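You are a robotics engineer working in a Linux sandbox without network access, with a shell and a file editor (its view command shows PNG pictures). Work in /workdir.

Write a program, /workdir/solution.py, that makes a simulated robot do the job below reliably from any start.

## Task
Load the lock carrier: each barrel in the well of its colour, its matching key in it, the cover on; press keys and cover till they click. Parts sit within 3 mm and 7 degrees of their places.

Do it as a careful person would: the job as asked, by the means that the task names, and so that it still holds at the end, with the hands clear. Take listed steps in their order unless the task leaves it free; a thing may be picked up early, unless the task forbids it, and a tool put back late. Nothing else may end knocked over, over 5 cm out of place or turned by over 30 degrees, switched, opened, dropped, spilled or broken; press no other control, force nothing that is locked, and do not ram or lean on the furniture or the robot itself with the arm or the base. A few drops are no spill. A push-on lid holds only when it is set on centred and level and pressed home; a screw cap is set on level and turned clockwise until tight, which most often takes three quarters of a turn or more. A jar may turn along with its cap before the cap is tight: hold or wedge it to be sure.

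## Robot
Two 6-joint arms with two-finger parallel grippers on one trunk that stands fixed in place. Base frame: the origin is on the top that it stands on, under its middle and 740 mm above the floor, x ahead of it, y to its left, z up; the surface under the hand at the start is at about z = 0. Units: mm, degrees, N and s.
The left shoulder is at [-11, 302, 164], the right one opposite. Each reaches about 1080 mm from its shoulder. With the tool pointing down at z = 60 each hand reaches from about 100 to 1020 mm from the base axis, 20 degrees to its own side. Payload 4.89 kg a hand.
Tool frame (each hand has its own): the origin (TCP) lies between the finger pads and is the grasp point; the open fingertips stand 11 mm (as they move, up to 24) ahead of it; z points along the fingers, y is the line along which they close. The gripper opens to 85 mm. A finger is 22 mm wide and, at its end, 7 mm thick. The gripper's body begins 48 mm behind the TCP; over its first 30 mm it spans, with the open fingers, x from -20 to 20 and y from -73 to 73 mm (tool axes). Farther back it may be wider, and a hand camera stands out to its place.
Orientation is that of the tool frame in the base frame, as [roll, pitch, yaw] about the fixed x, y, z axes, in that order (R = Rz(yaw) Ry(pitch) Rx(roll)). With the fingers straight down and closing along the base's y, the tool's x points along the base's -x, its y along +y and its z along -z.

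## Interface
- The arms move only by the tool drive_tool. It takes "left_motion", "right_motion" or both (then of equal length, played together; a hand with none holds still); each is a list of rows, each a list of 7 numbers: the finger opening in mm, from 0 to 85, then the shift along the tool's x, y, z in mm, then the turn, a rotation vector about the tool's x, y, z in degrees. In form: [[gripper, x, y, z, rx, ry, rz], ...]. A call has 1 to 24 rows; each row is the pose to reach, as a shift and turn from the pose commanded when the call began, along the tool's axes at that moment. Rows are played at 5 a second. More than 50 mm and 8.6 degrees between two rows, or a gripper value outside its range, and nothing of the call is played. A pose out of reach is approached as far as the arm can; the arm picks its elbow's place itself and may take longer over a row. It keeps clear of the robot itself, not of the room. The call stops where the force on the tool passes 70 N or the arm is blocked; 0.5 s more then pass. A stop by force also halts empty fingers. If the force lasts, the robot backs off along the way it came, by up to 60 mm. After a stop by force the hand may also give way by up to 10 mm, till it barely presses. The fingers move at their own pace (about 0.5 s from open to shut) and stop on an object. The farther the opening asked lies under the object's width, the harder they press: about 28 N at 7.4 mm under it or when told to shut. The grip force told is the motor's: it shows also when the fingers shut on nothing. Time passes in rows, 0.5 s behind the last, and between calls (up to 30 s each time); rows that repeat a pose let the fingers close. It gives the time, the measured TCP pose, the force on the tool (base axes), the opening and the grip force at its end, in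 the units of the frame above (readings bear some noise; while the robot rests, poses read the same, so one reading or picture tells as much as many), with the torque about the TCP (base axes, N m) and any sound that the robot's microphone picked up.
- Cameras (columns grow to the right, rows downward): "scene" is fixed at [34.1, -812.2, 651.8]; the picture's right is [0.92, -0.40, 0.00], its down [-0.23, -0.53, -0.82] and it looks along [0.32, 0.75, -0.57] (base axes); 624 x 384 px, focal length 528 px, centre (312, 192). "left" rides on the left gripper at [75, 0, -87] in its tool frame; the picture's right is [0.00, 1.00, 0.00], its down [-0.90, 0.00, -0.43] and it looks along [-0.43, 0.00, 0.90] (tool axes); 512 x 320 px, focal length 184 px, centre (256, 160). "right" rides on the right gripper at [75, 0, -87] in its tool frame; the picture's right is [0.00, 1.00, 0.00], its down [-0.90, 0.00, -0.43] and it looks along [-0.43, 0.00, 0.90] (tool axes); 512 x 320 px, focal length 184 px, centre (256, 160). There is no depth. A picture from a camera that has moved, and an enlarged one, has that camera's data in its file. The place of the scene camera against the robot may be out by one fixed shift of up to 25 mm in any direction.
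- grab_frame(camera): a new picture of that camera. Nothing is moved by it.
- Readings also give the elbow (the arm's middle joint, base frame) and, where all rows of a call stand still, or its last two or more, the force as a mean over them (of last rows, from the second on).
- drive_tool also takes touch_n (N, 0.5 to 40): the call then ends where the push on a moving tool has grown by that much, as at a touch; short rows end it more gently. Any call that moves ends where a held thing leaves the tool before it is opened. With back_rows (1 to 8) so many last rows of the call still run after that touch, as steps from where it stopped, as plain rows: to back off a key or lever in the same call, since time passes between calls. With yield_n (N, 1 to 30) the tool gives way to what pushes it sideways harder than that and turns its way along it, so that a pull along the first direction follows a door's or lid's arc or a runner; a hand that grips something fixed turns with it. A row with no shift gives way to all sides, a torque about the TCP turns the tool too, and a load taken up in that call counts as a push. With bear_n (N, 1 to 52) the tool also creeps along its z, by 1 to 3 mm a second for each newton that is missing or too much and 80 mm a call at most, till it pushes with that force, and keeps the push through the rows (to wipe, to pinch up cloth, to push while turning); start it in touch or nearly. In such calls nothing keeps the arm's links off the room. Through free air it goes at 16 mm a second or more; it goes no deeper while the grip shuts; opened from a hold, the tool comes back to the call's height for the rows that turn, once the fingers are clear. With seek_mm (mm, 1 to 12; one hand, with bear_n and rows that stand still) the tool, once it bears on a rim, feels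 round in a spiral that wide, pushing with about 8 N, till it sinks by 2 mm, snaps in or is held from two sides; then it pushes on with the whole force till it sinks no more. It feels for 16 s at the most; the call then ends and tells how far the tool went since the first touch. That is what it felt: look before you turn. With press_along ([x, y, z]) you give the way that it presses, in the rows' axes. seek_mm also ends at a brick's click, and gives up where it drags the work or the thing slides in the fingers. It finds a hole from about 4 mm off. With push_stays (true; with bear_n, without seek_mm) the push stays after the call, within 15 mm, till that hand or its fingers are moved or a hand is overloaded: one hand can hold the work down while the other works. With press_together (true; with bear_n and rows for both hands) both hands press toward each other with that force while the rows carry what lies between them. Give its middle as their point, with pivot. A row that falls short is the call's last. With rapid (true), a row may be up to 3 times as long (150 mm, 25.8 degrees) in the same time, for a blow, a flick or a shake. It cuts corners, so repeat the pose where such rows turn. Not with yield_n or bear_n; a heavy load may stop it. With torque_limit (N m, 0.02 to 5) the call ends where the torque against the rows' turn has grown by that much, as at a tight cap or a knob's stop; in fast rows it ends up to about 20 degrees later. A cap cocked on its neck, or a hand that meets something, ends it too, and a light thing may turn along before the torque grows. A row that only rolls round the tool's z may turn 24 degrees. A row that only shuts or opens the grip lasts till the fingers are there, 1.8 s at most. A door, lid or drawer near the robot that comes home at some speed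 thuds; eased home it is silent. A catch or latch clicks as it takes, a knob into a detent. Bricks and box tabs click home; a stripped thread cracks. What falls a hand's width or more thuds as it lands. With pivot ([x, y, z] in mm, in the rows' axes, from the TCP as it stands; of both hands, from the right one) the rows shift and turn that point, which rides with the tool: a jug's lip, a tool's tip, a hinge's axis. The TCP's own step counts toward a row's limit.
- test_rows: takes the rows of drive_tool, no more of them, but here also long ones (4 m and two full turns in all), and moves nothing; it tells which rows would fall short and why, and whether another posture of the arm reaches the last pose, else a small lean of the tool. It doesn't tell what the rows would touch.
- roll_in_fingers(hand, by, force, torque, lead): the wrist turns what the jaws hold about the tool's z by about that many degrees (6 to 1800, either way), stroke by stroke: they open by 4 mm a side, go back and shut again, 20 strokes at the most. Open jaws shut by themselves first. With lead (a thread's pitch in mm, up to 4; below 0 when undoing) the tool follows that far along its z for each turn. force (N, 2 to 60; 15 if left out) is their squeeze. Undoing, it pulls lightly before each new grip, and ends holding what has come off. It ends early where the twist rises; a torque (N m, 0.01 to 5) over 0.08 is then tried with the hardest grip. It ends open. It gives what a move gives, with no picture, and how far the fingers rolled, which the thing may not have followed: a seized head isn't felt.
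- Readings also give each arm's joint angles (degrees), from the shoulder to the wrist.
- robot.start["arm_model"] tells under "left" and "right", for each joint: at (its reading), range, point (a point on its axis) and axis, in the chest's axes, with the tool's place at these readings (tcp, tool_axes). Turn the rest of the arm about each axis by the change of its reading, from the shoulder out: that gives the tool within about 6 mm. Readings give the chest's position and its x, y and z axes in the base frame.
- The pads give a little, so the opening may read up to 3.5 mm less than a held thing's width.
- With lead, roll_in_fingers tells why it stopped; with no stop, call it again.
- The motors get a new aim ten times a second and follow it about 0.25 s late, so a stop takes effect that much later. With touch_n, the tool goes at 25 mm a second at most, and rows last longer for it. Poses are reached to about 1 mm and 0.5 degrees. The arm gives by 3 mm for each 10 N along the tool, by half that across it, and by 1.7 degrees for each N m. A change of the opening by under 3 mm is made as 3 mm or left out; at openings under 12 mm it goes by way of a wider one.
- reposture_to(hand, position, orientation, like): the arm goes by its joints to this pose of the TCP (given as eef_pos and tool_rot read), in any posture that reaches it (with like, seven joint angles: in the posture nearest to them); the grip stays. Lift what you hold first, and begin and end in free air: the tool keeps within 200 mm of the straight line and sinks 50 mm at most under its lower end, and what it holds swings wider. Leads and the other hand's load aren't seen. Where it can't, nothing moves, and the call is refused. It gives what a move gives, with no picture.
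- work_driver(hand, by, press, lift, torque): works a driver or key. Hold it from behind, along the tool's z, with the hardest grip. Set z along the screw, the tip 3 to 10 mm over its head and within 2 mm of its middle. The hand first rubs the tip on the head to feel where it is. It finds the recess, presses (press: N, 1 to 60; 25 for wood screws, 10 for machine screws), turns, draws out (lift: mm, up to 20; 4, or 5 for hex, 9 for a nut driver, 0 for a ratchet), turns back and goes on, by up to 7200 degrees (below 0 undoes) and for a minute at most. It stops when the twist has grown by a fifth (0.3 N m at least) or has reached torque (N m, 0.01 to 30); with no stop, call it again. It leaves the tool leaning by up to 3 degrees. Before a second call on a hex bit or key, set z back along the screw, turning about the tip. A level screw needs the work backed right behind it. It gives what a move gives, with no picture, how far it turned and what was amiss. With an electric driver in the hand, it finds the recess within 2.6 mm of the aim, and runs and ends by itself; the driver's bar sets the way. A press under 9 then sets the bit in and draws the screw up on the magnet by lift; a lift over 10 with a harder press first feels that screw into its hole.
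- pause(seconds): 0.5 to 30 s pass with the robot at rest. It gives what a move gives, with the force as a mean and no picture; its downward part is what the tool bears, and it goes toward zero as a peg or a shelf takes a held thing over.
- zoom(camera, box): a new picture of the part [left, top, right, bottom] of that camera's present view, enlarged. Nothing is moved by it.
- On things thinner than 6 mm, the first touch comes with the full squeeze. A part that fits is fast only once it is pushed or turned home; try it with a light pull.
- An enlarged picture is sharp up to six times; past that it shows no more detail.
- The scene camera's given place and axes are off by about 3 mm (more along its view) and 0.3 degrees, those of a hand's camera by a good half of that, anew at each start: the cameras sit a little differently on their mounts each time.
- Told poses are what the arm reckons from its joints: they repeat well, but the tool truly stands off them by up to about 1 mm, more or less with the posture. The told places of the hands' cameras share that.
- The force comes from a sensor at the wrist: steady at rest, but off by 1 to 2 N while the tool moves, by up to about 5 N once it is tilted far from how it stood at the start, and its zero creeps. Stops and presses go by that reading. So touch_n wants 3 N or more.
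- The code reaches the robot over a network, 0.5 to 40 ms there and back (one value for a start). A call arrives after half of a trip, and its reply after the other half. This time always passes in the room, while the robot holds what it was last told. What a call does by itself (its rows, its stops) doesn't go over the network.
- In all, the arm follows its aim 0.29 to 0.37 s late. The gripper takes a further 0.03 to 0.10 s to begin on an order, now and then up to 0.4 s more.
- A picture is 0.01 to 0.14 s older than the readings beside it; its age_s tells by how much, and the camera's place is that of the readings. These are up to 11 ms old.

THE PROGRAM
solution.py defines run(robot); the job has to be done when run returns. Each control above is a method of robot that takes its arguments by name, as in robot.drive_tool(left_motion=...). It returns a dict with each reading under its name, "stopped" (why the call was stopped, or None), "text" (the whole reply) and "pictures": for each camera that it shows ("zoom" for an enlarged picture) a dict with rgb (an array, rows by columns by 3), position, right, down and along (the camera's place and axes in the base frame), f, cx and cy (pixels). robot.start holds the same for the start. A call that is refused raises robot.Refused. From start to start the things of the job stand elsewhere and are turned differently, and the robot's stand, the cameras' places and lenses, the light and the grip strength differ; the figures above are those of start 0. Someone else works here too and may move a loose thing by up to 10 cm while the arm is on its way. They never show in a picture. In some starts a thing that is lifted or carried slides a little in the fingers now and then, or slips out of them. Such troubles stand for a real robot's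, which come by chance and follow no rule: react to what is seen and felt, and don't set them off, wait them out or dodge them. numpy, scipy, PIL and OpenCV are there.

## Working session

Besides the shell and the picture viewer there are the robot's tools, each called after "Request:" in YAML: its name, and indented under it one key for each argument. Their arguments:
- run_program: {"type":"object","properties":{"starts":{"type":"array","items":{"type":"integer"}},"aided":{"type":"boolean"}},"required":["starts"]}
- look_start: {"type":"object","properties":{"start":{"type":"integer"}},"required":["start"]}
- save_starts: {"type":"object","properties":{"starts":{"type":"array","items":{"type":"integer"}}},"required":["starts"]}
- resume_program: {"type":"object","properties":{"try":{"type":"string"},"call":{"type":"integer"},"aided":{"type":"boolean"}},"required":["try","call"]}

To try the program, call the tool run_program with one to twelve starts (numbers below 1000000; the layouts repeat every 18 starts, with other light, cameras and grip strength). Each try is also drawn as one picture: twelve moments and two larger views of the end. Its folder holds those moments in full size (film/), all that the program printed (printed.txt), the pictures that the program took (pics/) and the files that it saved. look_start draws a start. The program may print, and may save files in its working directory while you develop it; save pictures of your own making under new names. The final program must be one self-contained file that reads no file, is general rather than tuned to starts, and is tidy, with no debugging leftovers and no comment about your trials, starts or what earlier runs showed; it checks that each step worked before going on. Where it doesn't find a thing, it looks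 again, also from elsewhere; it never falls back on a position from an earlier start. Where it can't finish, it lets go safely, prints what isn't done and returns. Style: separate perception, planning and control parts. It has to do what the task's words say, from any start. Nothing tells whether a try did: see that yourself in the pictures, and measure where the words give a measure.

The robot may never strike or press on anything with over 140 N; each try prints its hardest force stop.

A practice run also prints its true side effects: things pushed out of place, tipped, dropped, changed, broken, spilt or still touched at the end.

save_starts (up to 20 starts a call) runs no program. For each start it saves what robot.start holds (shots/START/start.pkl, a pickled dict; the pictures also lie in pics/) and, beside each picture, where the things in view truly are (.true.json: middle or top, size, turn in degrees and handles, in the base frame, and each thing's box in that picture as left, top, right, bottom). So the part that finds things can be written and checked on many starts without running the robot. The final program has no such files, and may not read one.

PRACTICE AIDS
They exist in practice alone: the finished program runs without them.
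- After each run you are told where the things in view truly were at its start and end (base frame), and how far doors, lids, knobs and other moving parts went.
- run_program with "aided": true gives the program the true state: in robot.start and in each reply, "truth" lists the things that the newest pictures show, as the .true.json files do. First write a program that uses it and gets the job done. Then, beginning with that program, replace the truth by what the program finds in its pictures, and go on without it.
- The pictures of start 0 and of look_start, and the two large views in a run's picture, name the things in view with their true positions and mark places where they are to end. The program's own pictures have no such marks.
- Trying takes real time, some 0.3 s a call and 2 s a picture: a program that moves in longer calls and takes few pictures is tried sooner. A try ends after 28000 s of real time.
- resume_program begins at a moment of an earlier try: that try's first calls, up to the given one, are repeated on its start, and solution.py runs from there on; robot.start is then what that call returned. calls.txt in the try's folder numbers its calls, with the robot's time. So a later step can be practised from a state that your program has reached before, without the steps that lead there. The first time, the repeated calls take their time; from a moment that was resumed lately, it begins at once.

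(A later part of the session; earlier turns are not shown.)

View /workdir/pics/scenes1.png

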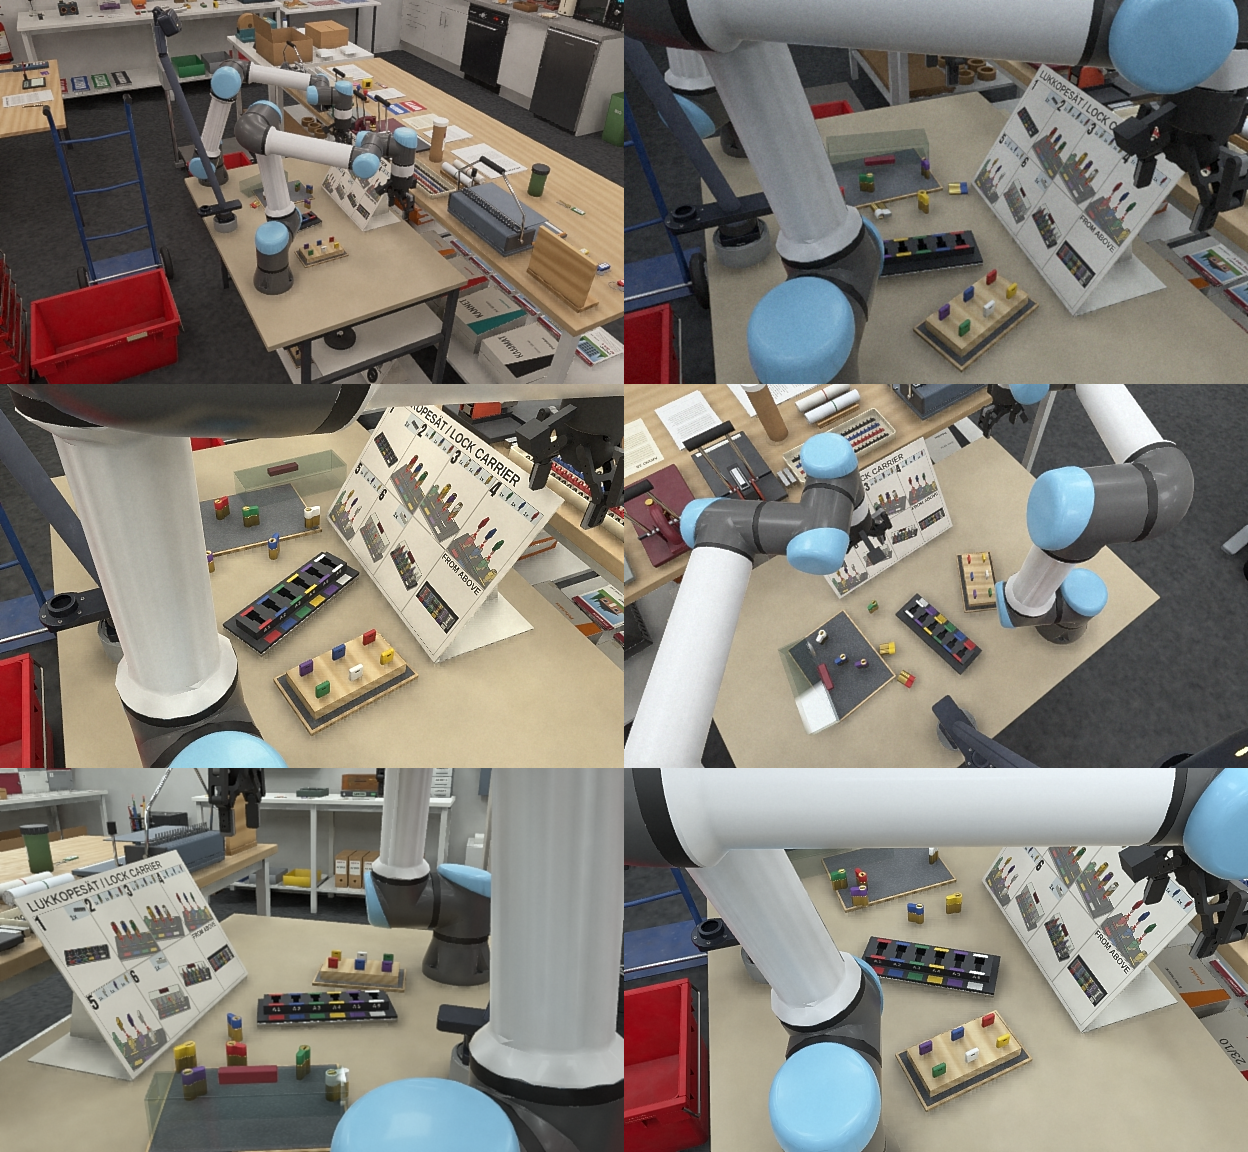

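```bash
cd /workdir; mkdir -p dev; cat > dev/xlib.py <<'E'
import numpy as np, cv2, pickle, json
from scipy.spatial.transform import Rotation as Rot
from PIL import Image

def rpy(r): return Rot.from_euler('xyz', r, degrees=True).as_matrix()
def Rz(a): return Rot.from_euler('z', a, degrees=True).as_matrix()
def Ry(a): return Rot.from_euler('y', a, degrees=True).as_matrix()
def Rx(a): return Rot.from_euler('x', a, degrees=True).as_matrix()
DOWN = np.diag([-1., 1., -1.])
def down(yaw=0., pitch=0.): return Rz(yaw) @ DOWN @ Ry(pitch)
CAM = np.array([75., 0, -87])

class Arm:
    def __init__(s, robot, side):
        s.r = robot; s.side = side; s.last = robot.start; s.grip = 85.
        s.upd(robot.start)
    def upd(s, rep):
        s.last = rep
        s.p = np.array(rep[s.side + '_eef_pos'], float); s.R = rpy(rep[s.side + '_tool_rot'])
        s.f = np.array(rep[s.side + '_force']); s.w = rep[s.side + '_gripper_width']
        return rep
    def rows(s, p, R, grip, step=45., turn=8.):
        d = s.R.T @ (np.array(p, float) - s.p)
        rv = np.degrees(Rot.from_matrix(s.R.T @ R).as_rotvec())
        n = max(1, int(np.ceil(max(np.linalg.norm(d) / step, np.linalg.norm(rv) / turn))))
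        return [[float(grip), *(d * k / n).tolist(), *(rv * k / n).tolist()] for k in range(1, n + 1)]
    def go(s, p=None, R=None, grip=None, step=45., turn=8., hold=0, **kw):
        if p is None: p = s.p.copy()
        if R is None: R = s.R.copy()
        if grip is not None: s.grip = grip
        while True:
            rows = s.rows(p, R, s.grip, step, turn)
            rows += [rows[-1]] * hold
            rep = s.upd(s.r.drive_tool(**{s.side + '_motion': rows[:24]}, **kw))
            if rep['stopped']: print('STOP', s.side, rep['stopped'])
            if len(rows) <= 24 or rep['stopped']: return rep
    def pic(s): return s.r.grab_frame(camera=s.side)['pictures'][s.side]
    def zoom(s, box): return s.r.zoom(camera=s.side, box=[int(b) for b in box])['pictures']['zoom']
    def show(s, tag=''):
        l = s.last
        print(tag, s.side, 't', l['t'], 'p', l[s.side+'_eef_pos'], 'r', l[s.side+'_tool_rot'], 'f', l[s.side+'_force'], 'tq', l[s.side+'_ft_torque'], 'w', l[s.side+'_gripper_width'], 'gf', l[s.side+'_grasp_force'], 'q', l[s.side+'_joint angles'])

def project(pic, P):
    d = np.asarray(P, float) - pic['position']
    z = d @ pic['along']
    return np.stack([pic['cx'] + pic['f'] * (d @ pic['right']) / z, pic['cy'] + pic['f'] * (d @ pic['down']) / z], -1)

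def zoom_at(a, P, k=4.):
    c = a.p + a.R @ CAM
    pic = dict(position=c, right=a.R @ [0, 1, 0], down=a.R @ [-.9026, 0, -.4305], along=a.R @ [-.4305, 0, .9026], f=183.5, cx=256, cy=160)
    u, v = project(pic, P)
    w, h = 256 / k, 160 / k
    u = np.clip(u, w, 512 - w); v = np.clip(v, h, 320 - h)
    return a.zoom([u - w, v - h, u + w, v + h])

def truth(rep): return {t['name']: t for t in rep.get('truth', [])}
E
cat > dev/x1.py <<'E'
def run(robot):
    L = Arm(robot, 'left'); R = Arm(robot, 'right')
    print(type(robot.start.get('truth')), str(robot.start.get('truth'))[:600])
    # leaflet
    rep = L.go([430, -60, 250], down(0, -25)); L.show()
    print(rep['text']); print(rep.keys(), rep['pictures'].keys())
    L.pic()
    for P in [(620, 40, 190), (620, -60, 190), (620, -160, 190), (620, -260, 190), (550, 40, 70), (550, -60, 70), (550, -160, 70), (550, -260, 70)]:
        z = zoom_at(L, P, 4)
    print({k: (v if k != 'rgb' else v.shape) for k, v in z.items()})
    # carrier
    L.go([300, -73, 170], down(44, 0)); L.show()
    L.pic(); zoom_at(L, (277, -73, 30), 2)
    zoom_at(L, (277, -73, 30), 5)
    L.go([350, 87, 150], down(0, 0)); L.show()
    L.pic(); zoom_at(L, (350, 87, 30), 6)
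    L.go([422, 220, 200], down(0, 0)); L.show()
    L.pic(); zoom_at(L, (422, 253, 30), 1.5)
    R.go([290, -285, 150], down(0, 0)); R.show()
    R.pic(); zoom_at(R, (263, -290, 30), 2.5)
E
cat dev/xlib.py dev/x1.py > solution.py
```

```text
(no output)
```

Request:
run_program:
  starts: [0]
  aided: true

```text
start 0: the program ran to its end; ended at 9 s after 23 calls; force stops 0; side effects: none; picture: runs/003_start0/film.png
truly, at the start (base frame, mm): lock carrier middle [277.0, -73.0, 17.0], turned 134.0 degrees; red lock barrel middle [220.0, 118.0, 30.0], turned 54.0 degrees; blue lock barrel middle [216.0, 170.0, 30.0], turned 55.0 degrees; green lock barrel middle [350.0, 87.0, 30.0], turned -159.0 degrees; yellow lock barrel middle [255.0, 223.0, 30.0], turned -153.0 degrees; purple lock barrel middle [272.0, 154.0, 30.0], turned -153.0 degrees; white lock barrel middle [435.0, 149.0, 30.0], turned 45.0 degrees; red door key middle [308.0, -250.0, 32.0], turned -77.0 degrees; blue door key middle [253.0, -263.0, 32.0], turned -77.0 degrees; green door key middle [209.0, -318.0, 32.0], turned -77.0 degrees; yellow door key middle [318.0, -293.0, 32.0], turned -77.0 degrees; purple door key middle [199.0, -275.0, 32.0], turned -77.0 degrees; white door key middle [263.0, -306.0, 32.0], turned -77.0 degrees; clear carrier cover middle [422.0, 253.0, 37.0], turned 15.0 degrees; lock carrier leaflet middle [606.0, -113.0, 133.0], turned -89.0 degrees; barrel board middle [330.0, 173.0, 5.0], turned -91.0 degrees
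truly, at the end (base frame, mm): lock carrier middle [277.0, -73.0, 17.0], turned 134.0 degrees; green lock barrel middle [350.0, 87.0, 30.0], turned -159.0 degrees; purple lock barrel middle [272.0, 154.0, 30.0], turned -153.0 degrees; white lock barrel middle [435.0, 149.0, 30.0], turned 45.0 degrees; red door key middle [308.0, -250.0, 32.0], turned -77.0 degrees; blue door key middle [253.0, -263.0, 32.0], turned -77.0 degrees; green door key middle [209.0, -318.0, 32.0], turned -77.0 degrees; yellow door key middle [318.0, -293.0, 32.0], turned -77.0 degrees; purple door key middle [199.0, -275.0, 32.0], turned -77.0 degrees; white door key middle [263.0, -306.0, 32.0], turned -77.0 degrees; clear carrier cover middle [422.0, 253.0, 37.0], turned 15.0 degrees; key board middle [258.0, -284.0, 15.0], turned -77.0 degrees; barrel board middle [330.0, 173.0, 5.0], turned -91.0 degrees; lock carrier leaflet middle [606.0, -113.0, 133.0], turned -89.0 degrees; staple strip middle [830.0, 150.0, 240.0], turned 90.0 degrees; heavy stapler lever middle [811.0, 150.0, 370.0], turned to -0.0 degrees (shut 0.0, open 72.0)
truly, parts that move: heavy stapler lever turns from 0 (shut) to 72 (open) degrees: -0 at the start, -0 to -0 on the way, -0 at the end
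.0], 'yaw': 55.0, 'tilt': 0, 'foot_top_z': [9.0, 50.0]}, {'name': 'green lock barrel', 'centre': [350.0, 87.0, 30.0], 'size': [17.0, 33.0, 41.0], 'yaw': -159.0, 'tilt': 0, 'foot_top_z': [9.0, 50.0]}, {'name': 'yellow lock barrel', 'cent
 left t 1.5 p [429.5, -60.2, 250.3] r [179.8, 25.1, -179.9] f [0.3, -0.1, -2.1] tq [0.06, -0.03, 0.01] w 85.2 gf 0.1 q [46.9, 10.0, 0.0, 101.5, 129.0, 108.2, 44.2]
t: 1.5
left_eef_pos: [429.5, -60.2, 250.3]
left_tool_rot: [179.8, 25.1, -179.9]
left_force: [0.3, -0.1, -2.1]
left_ft_torque: [0.06, -0.03, 0.01]
left_gripper_width: 85.2
left_grasp_force: 0.1
left_joint angles: [46.9, 10.0, 0.0, 101.5, 129.0, 108.2, 44.2]
left_elbow: [105.1, 360.9, 583.2]
right_eef_pos: [494.5, -464.9, 297.7]
right_tool_rot: [-180.0, 0.1, -180.0]
right_force: [0.0, 0.2, 0.3]
right_ft_torque: [-0.03, -0.01, 0.0]
right_gripper_width: 85.2
right_grasp_force: 0.2
right_joint angles: [-23.8, -10.1, 0.0, 106.3, 96.4, 89.9, -23.8]
right_elbow: [-5.2, -383.9, 582.0]
left joints allow a turn about the tool's z of: [220.0, -130.0]
chest position: [0.0, 0.1, 163.8]
chest axes: [[1.0, 0.0, 0.0], [0.0, 1.0, 0.0], [0.0, 0.0, 1.0]]
dict_keys(['stopped', 'text', 't', 'left_eef_pos', 'left_tool_rot', 'left_force', 'left_ft_torque', 'left_gripper_width', 'left_grasp_force', 'left_joint angles', 'left_elbow', 'right_eef_pos', 'right_tool_rot', 'right_force', 'right_ft_torque', 'right_gripper_width', 'right_grasp_force', 'right_joint angles', 'right_elbow', "left joints allow a turn about the tool's z of", 'chest position', 'chest axes', 'truth', 'pictures']) dict_keys([])
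{'position': array([324.3, -61.1, 297.4]), 'right': array([-0.0032,  1.    ,  0.0031]), 'down': array([ 6.360e-01, -3.000e-04,  7.717e-01]), 'along': array([ 0.7717,  0.0045, -0.636 ]), 'f': 733.8, 'cx': 724.0, 'cy': 236.0, 'age_s': 0.053, 'rgb': (320, 512, 3)}
 left t 3.7 p [300.7, -72.7, 170.5] r [-179.8, -0.2, -136.3] f [0.2, -0.4, -0.1] tq [0.04, 0.03, 0.01] w 85.2 gf 0.1 q [49.8, 10.5, 0.0, 105.2, 115.9, 89.9, 93.5]
 left t 5.7 p [348.9, 87.5, 149.7] r [-179.9, 0.1, -179.8] f [0.6, -0.7, 0.0] tq [0.1, 0.07, 0.01] w 85.2 gf 0.0 q [31.3, -2.7, 0.0, 122.8, 120.3, 90.0, 31.5]
 left t 7.2 p [422.5, 219.6, 200.1] r [-179.8, -0.4, 179.8] f [0.2, -1.2, -0.8] tq [0.17, 0.02, 0.0] w 85.2 gf 0.0 q [9.9, -9.9, 0.0, 120.8, 110.6, 89.8, 9.7]
 right t 9.3 p [290.1, -285.2, 150.4] r [-179.9, 0.2, -180.0] f [-0.5, 0.1, -0.3] tq [-0.01, -0.08, -0.02] w 85.2 gf 0.0 q [0.3, -34.9, 0.0, 142.8, 108.1, 90.1, 0.3]
```

```bash
cd /workdir; ls runs/003_start0 runs/003_start0/pics | tr '\n' ' '; cat runs/003_start0/calls.txt | cut -c1-150 | head -30; cat > dev/mont.py <<'E'
import sys, numpy as np
from PIL import Image
out=sys.argv[1]; cols=int(sys.argv[2]); fs=sys.argv[3:]
ims=[Image.open(f).convert('RGB') for f in fs]
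w=max(i.width for i in ims); h=max(i.height for i in ims)
rows=(len(ims)+cols-1)//cols
M=Image.new('RGB',(w*cols,h*rows))
for k,i in enumerate(ims): M.paste(i,((k%cols)*w,(k//cols)*h))
M.save(out)
E
```

```text
runs/003_start0: calls.txt film film.png pics printed.txt solution.py  runs/003_start0/pics: 000_left.json 000_left.png 000_right.json 000_right.png 000_scene.json 000_scene.png 002_left.json 002_left.png 003_zoom.json 003_zoom.png 004_zoom.json 004_zoom.png 005_zoom.json 005_zoom.png 006_zoom.json 006_zoom.png 007_zoom.json 007_zoom.png 008_zoom.json 008_zoom.png 009_zoom.json 009_zoom.png 010_zoom.json 010_zoom.png 012_left.json 012_left.png 013_zoom.json 013_zoom.png 014_zoom.json 014_zoom.png 017_left.json 017_left.png 018_zoom.json 018_zoom.png 020_left.json 020_left.png 021_zoom.json 021_zoom.png 023_right.json 023_right.png 024_zoom.json 024_zoom.png 1 1.5 s drive_tool
2 1.5 s grab_frame
3 1.5 s zoom
4 1.5 s zoom
5 1.6 s zoom
6 1.6 s zoom
7 1.6 s zoom
8 1.6 s zoom
9 1.6 s zoom
10 1.7 s zoom
11 3.7 s drive_tool
12 3.8 s grab_frame
13 3.8 s zoom
14 3.8 s zoom
15 5.7 s drive_tool
16 5.7 s grab_frame
17 5.7 s zoom
18 7.2 s drive_tool
19 7.2 s grab_frame
20 7.2 s zoom
21 9.3 s drive_tool
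22 9.3 s grab_frame
23 9.3 s zoom
```

```bash
cd /workdir; cd runs/003_start0/pics; python3 - <<'E'
from PIL import Image
for n in ['003','004','005','006','007','008','009','010','002_left','012_left','013','014','017_left','018','020_left','021','023_right','024']:
    f=n+'.png' if '_' in n else n+'_zoom.png'
E
python3 /workdir/dev/mont.py /workdir/pics/m1.png 3 002_left.png 00[3-9]_zoom.png 010_zoom.png; python3 /workdir/dev/mont.py /workdir/pics/m2.png 3 012_left.png 013_zoom.png 014_zoom.png 017_left.png 018_zoom.png 020_left.png 021_zoom.png 023_right.png 024_zoom.png
```

```text
(no output)
```

View /workdir/pics/m1.png

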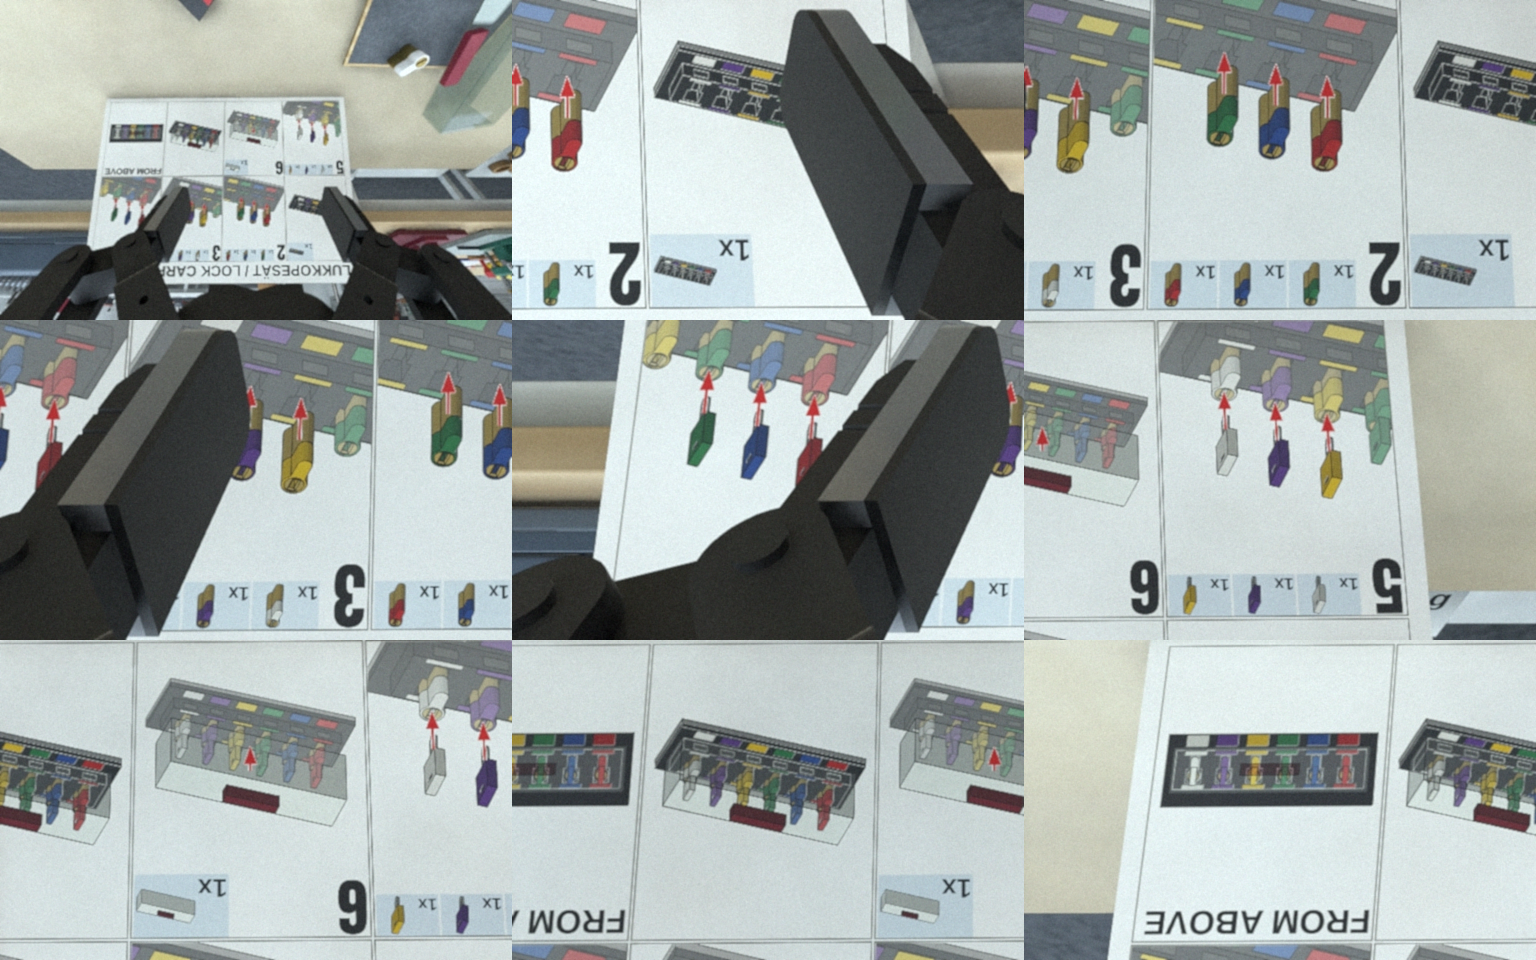

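View /workdir/pics/m2.png

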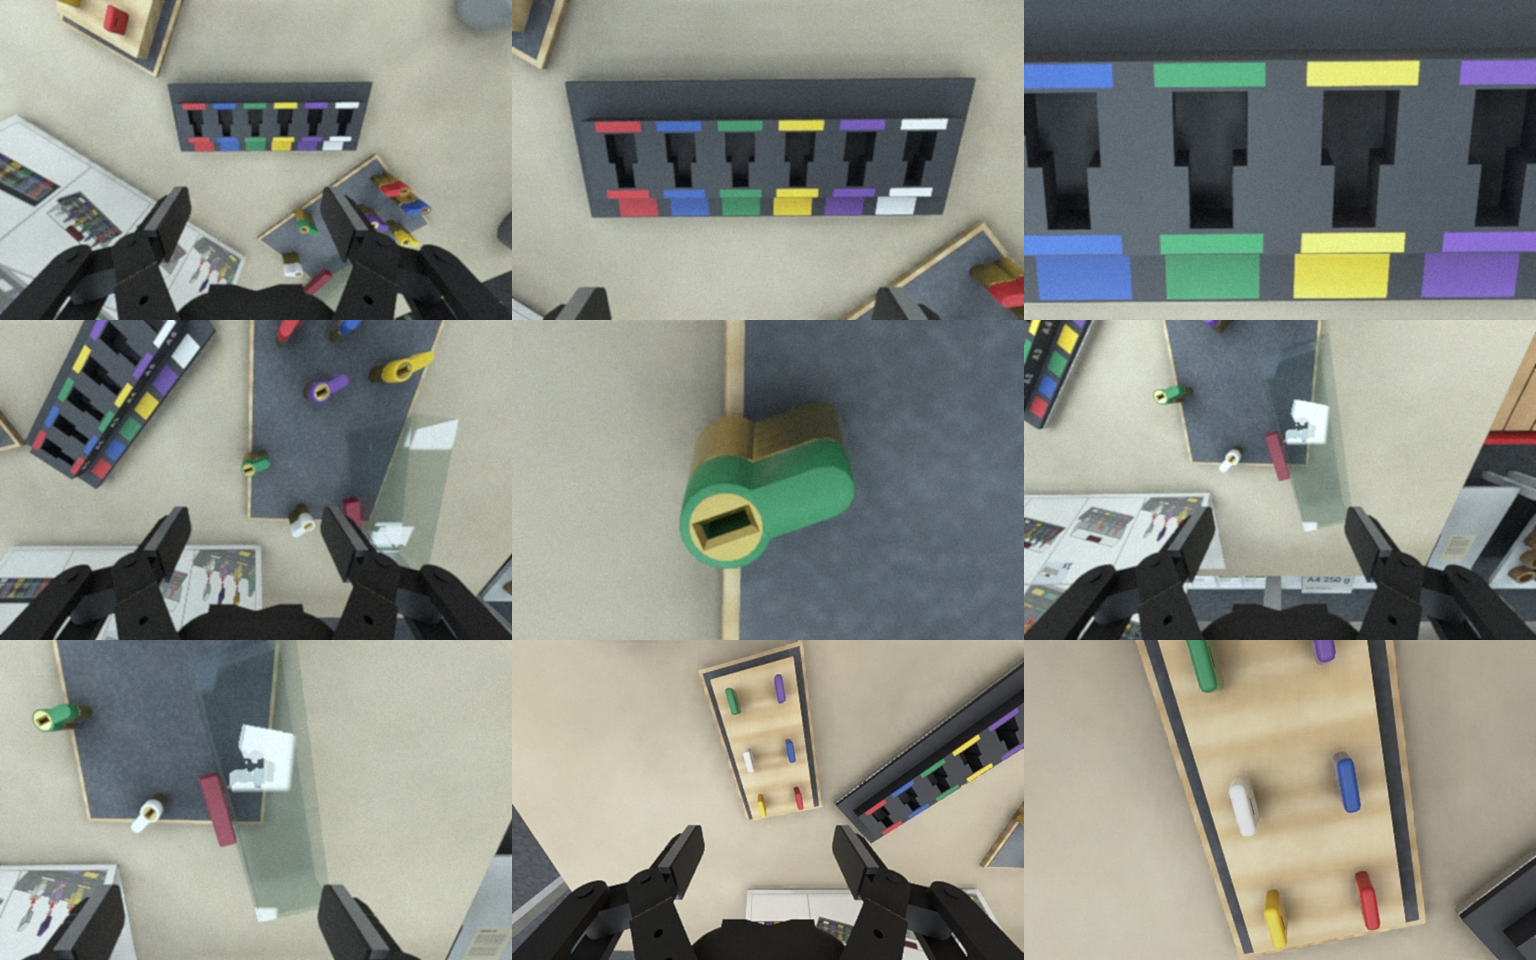

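```bash
cd /workdir; cat > dev/x2.py <<'E'
def look(a, P, yaw, dist, pitch=0., k=3., back=0.):
    R = down(yaw, pitch)
    al = R @ [-.4305, 0, .9026]
    a.go(np.array(P) - al * dist - R @ CAM, R, hold=2)
    a.show()
    return zoom_at(a, P, k)
def run(robot):
    L = Arm(robot, 'left'); R = Arm(robot, 'right')
    C = (277, -73, 25)
    for yaw, pitch in [(44, 25), (44, -10), (-46, 0), (-136, 25), (-136, -10)]:
        look(L, C, yaw, 230, pitch, 2.)
        zoom_at(L, (277, -73, 30), 5.)
    L.go([330, 60, 250], down(-40))
    G = (350, 87, 35)
    for yaw, pitch in [(0, 25), (21, -15), (-69, -15)]:
        look(L, G, yaw, 190, pitch, 6.)
    V = (422, 253, 40)
    L.go([330, 150, 250], down(15))
    for yaw, pitch in [(15, 25), (105, 25), (105, -15), (15, -10)]:
        look(L, V, yaw, 260, pitch, 2.)
        zoom_at(L, (432, 215, 37), 5.)
    L.go([330, 150, 280], down(0))
    # key
    K = np.array([308., -250, 0])
    look(R, (308, -250, 45), -77, 190, -10, 6.)
    R.go(K + [0, 0, 120], down(-77 + 90), grip=30, hold=2); R.show()
    R.pic()
    R.go(K + [0, 0, 61], hold=1); R.show()
    R.go(grip=0, hold=3); R.show()
    zoom_at(R, R.p + [0, 0, -15], 4)
    R.go(K + [0, 0, 120], step=10, hold=2); R.show()
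    zoom_at(R, R.p + [0, 0, -25], 4)
    R.go([330, -150, 150], down(90), hold=2); R.show()
    for yaw in [90, 0, -90]:
        R.go([330, -150, 150], down(yaw), hold=2); R.show()
        if yaw == 90: L.go([330, 0, 190], down(-90, -35), hold=2); L.show()
        zoom_at(L, R.p + [0, 0, -25], 6)
    R.pic(); L.pic()
E
cat dev/xlib.py dev/x2.py > solution.py
```

```text
(no output)
```

Request:
run_program:
  starts: [0]

```text
start 0: the program ran to its end; ended at 67 s after 55 calls; force stops 0; side effects: lock key red is still touched; picture: runs/004_start0/film.png
truly, at the start (base frame, mm): lock carrier middle [277.0, -73.0, 17.0], turned 134.0 degrees; red lock barrel middle [220.0, 118.0, 30.0], turned 54.0 degrees; blue lock barrel middle [216.0, 170.0, 30.0], turned 55.0 degrees; green lock barrel middle [350.0, 87.0, 30.0], turned -159.0 degrees; yellow lock barrel middle [255.0, 223.0, 30.0], turned -153.0 degrees; purple lock barrel middle [272.0, 154.0, 30.0], turned -153.0 degrees; white lock barrel middle [435.0, 149.0, 30.0], turned 45.0 degrees; red door key middle [308.0, -250.0, 32.0], turned -77.0 degrees; blue door key middle [253.0, -263.0, 32.0], turned -77.0 degrees; green door key middle [209.0, -318.0, 32.0], turned -77.0 degrees; yellow door key middle [318.0, -293.0, 32.0], turned -77.0 degrees; purple door key middle [199.0, -275.0, 32.0], turned -77.0 degrees; white door key middle [263.0, -306.0, 32.0], turned -77.0 degrees; clear carrier cover middle [422.0, 253.0, 37.0], turned 15.0 degrees; lock carrier leaflet middle [606.0, -113.0, 133.0], turned -89.0 degrees; barrel board middle [330.0, 173.0, 5.0], turned -91.0 degrees
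truly, at the end (base frame, mm): lock carrier middle [277.0, -73.0, 17.0], turned 134.0 degrees; red lock barrel middle [220.0, 118.0, 30.0], turned 54.0 degrees; blue lock barrel middle [216.0, 170.0, 30.0], turned 55.0 degrees; green lock barrel middle [350.0, 87.0, 30.0], turned -159.0 degrees; yellow lock barrel middle [255.0, 223.0, 30.0], turned -153.0 degrees; purple lock barrel middle [272.0, 154.0, 30.0], turned -153.0 degrees; red door key middle [330.0, -150.0, 120.0], turned 180.0 degrees; blue door key middle [253.0, -263.0, 32.0], turned -77.0 degrees; green door key middle [209.0, -318.0, 32.0], turned -77.0 degrees; yellow door key middle [318.0, -293.0, 32.0], turned -77.0 degrees; purple door key middle [199.0, -275.0, 32.0], turned -77.0 degrees; white door key middle [263.0, -306.0, 32.0], turned -77.0 degrees; clear carrier cover middle [422.0, 253.0, 37.0], turned 15.0 degrees; key board middle [258.0, -284.0, 15.0], turned -77.0 degrees; barrel board middle [330.0, 173.0, 5.0], turned -91.0 degrees; lock carrier leaflet middle [606.0, -113.0, 133.0], turned -89.0 degrees
 137.4, 103.1, 61.9]
 left t 25.0 p [339.6, 113.6, 114.4] r [179.8, 14.8, 111.2] f [-1.0, 0.7, -1.1] tq [-0.13, -0.18, 0.03] w 85.2 gf 0.1 q [22.1, -9.0, 0.0, 139.2, 140.7, 79.4, -45.8]
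 left t 29.7 p [450.6, 260.4, 189.5] r [-179.5, -25.0, -165.2] f [-0.1, 0.5, -0.3] tq [-0.14, -0.09, 0.05] w 85.2 gf 0.0 q [-0.3, 4.1, 0.0, 106.6, 86.5, 83.4, 13.2]
 left t 33.2 p [414.4, 280.8, 189.8] r [179.9, -24.6, -75.0] f [-1.7, 1.5, -1.6] tq [-0.28, -0.29, 0.08] w 85.2 gf 0.0 q [-16.6, -22.2, 0.0, 134.1, 111.1, 65.4, 88.2]
 left t 35.3 p [441.2, 181.4, 173.3] r [180.0, 14.8, -74.9] f [0.6, -1.1, 1.0] tq [0.09, 0.09, 0.02] w 85.2 gf 0.1 q [21.3, 3.3, 0.0, 111.7, 106.1, 101.9, 127.3]
 left t 38.8 p [362.4, 237.2, 178.3] r [-180.0, 10.1, -165.3] f [0.4, -0.5, -0.1] tq [0.08, 0.08, 0.02] w 85.2 gf 0.1 q [12.2, -22.4, 0.0, 135.9, 122.5, 94.5, 26.5]
 right t 43.4 p [303.2, -229.9, 127.4] r [-180.0, 10.0, 103.2] f [0.8, -0.7, 0.3] tq [0.1, 0.09, -0.02] w 85.2 gf 0.1 q [20.5, -19.0, 0.0, 139.3, 119.0, 99.9, 97.5]
 right t 46.8 p [307.8, -249.6, 119.8] r [-179.9, 0.0, -167.3] f [-0.8, -0.4, -0.8] tq [0.05, -0.1, 0.0] w 29.6 gf 0.1 q [8.2, -24.1, 0.0, 143.1, 119.1, 90.1, -4.5]
 right t 48.1 p [308.4, -249.4, 61.3] r [-179.9, 0.0, -167.3] f [-0.5, -0.4, 0.0] tq [0.06, -0.06, -0.01] w 29.6 gf 0.0 q [8.2, -15.6, 0.0, 149.1, 133.6, 90.1, -4.5]
 right t 50.0 p [308.4, -249.4, 61.3] r [-179.9, 0.0, -167.3] f [-0.3, -0.4, 1.1] tq [0.05, -0.06, -0.01] w 7.2 gf 27.5 q [8.2, -15.6, 0.0, 149.1, 133.6, 90.1, -4.5]
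 right t 52.3 p [307.8, -250.0, 119.4] r [-179.9, 0.0, -167.3] f [-0.1, -0.7, -0.4] tq [0.1, -0.01, -0.03] w 6.8 gf 28.1 q [8.0, -24.1, 0.0, 143.2, 119.1, 90.1, -4.6]
 right t 55.4 p [330.0, -150.6, 150.6] r [-179.9, 0.2, -89.9] f [0.3, -0.6, -0.4] tq [0.07, 0.02, 0.0] w 6.8 gf 27.7 q [24.3, -11.9, 0.0, 130.5, 118.8, 89.9, -65.9]
 right t 56.6 p [330.3, -149.7, 149.6] r [-179.9, 0.2, -89.9] f [0.7, -0.2, 0.2] tq [0.02, 0.08, -0.01] w 6.8 gf 28.2 q [24.4, -11.8, 0.0, 130.5, 119.0, 89.9, -65.8]
 left t 60.1 p [330.2, -0.6, 190.5] r [-179.8, 35.2, 90.1] f [-0.7, 2.4, -1.9] tq [-0.44, -0.14, 0.08] w 85.2 gf 0.1 q [26.0, -6.5, 0.0, 132.0, 142.5, 58.7, -59.1]
 right t 63.5 p [330.2, -150.3, 150.6] r [-179.5, -0.3, -180.0] f [-0.2, -0.5, 0.1] tq [0.06, -0.02, 0.0] w 6.8 gf 28.4 q [24.6, -11.5, 0.0, 130.0, 118.1, 90.3, 24.7]
 right t 67.0 p [329.7, -150.3, 149.9] r [-179.9, -0.1, 89.8] f [0.5, 0.3, 0.2] tq [-0.04, 0.07, 0.0] w 6.8 gf 27.1 q [24.3, -11.8, 0.0, 130.5, 118.7, 89.8, 114.5]
```

```bash
cd /workdir; ls runs/004_start0/pics/*.png | xargs -n1 basename | tr '\n' ' '; cd runs/004_start0/pics; F=($(ls *.png | grep -v ^000)); python3 /workdir/dev/mont.py /workdir/pics/m1.png 3 ${F[@]:0:12};  python3 /workdir/dev/mont.py /workdir/pics/m2.png 3 ${F[@]:12:9}; python3 /workdir/dev/mont.py /workdir/pics/m3.png 3 ${F[@]:21:9}
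```

```text
000_left.png 000_right.png 000_scene.png 002_zoom.png 003_zoom.png 005_zoom.png 006_zoom.png 009_zoom.png 010_zoom.png 012_zoom.png 013_zoom.png 016_zoom.png 017_zoom.png 021_zoom.png 023_zoom.png 026_zoom.png 029_zoom.png 030_zoom.png 033_zoom.png 034_zoom.png 036_zoom.png 037_zoom.png 040_zoom.png 041_zoom.png 044_zoom.png 047_right.png 050_zoom.png 053_zoom.png 058_zoom.png 060_zoom.png 063_zoom.png 064_right.png 065_left.png 
```

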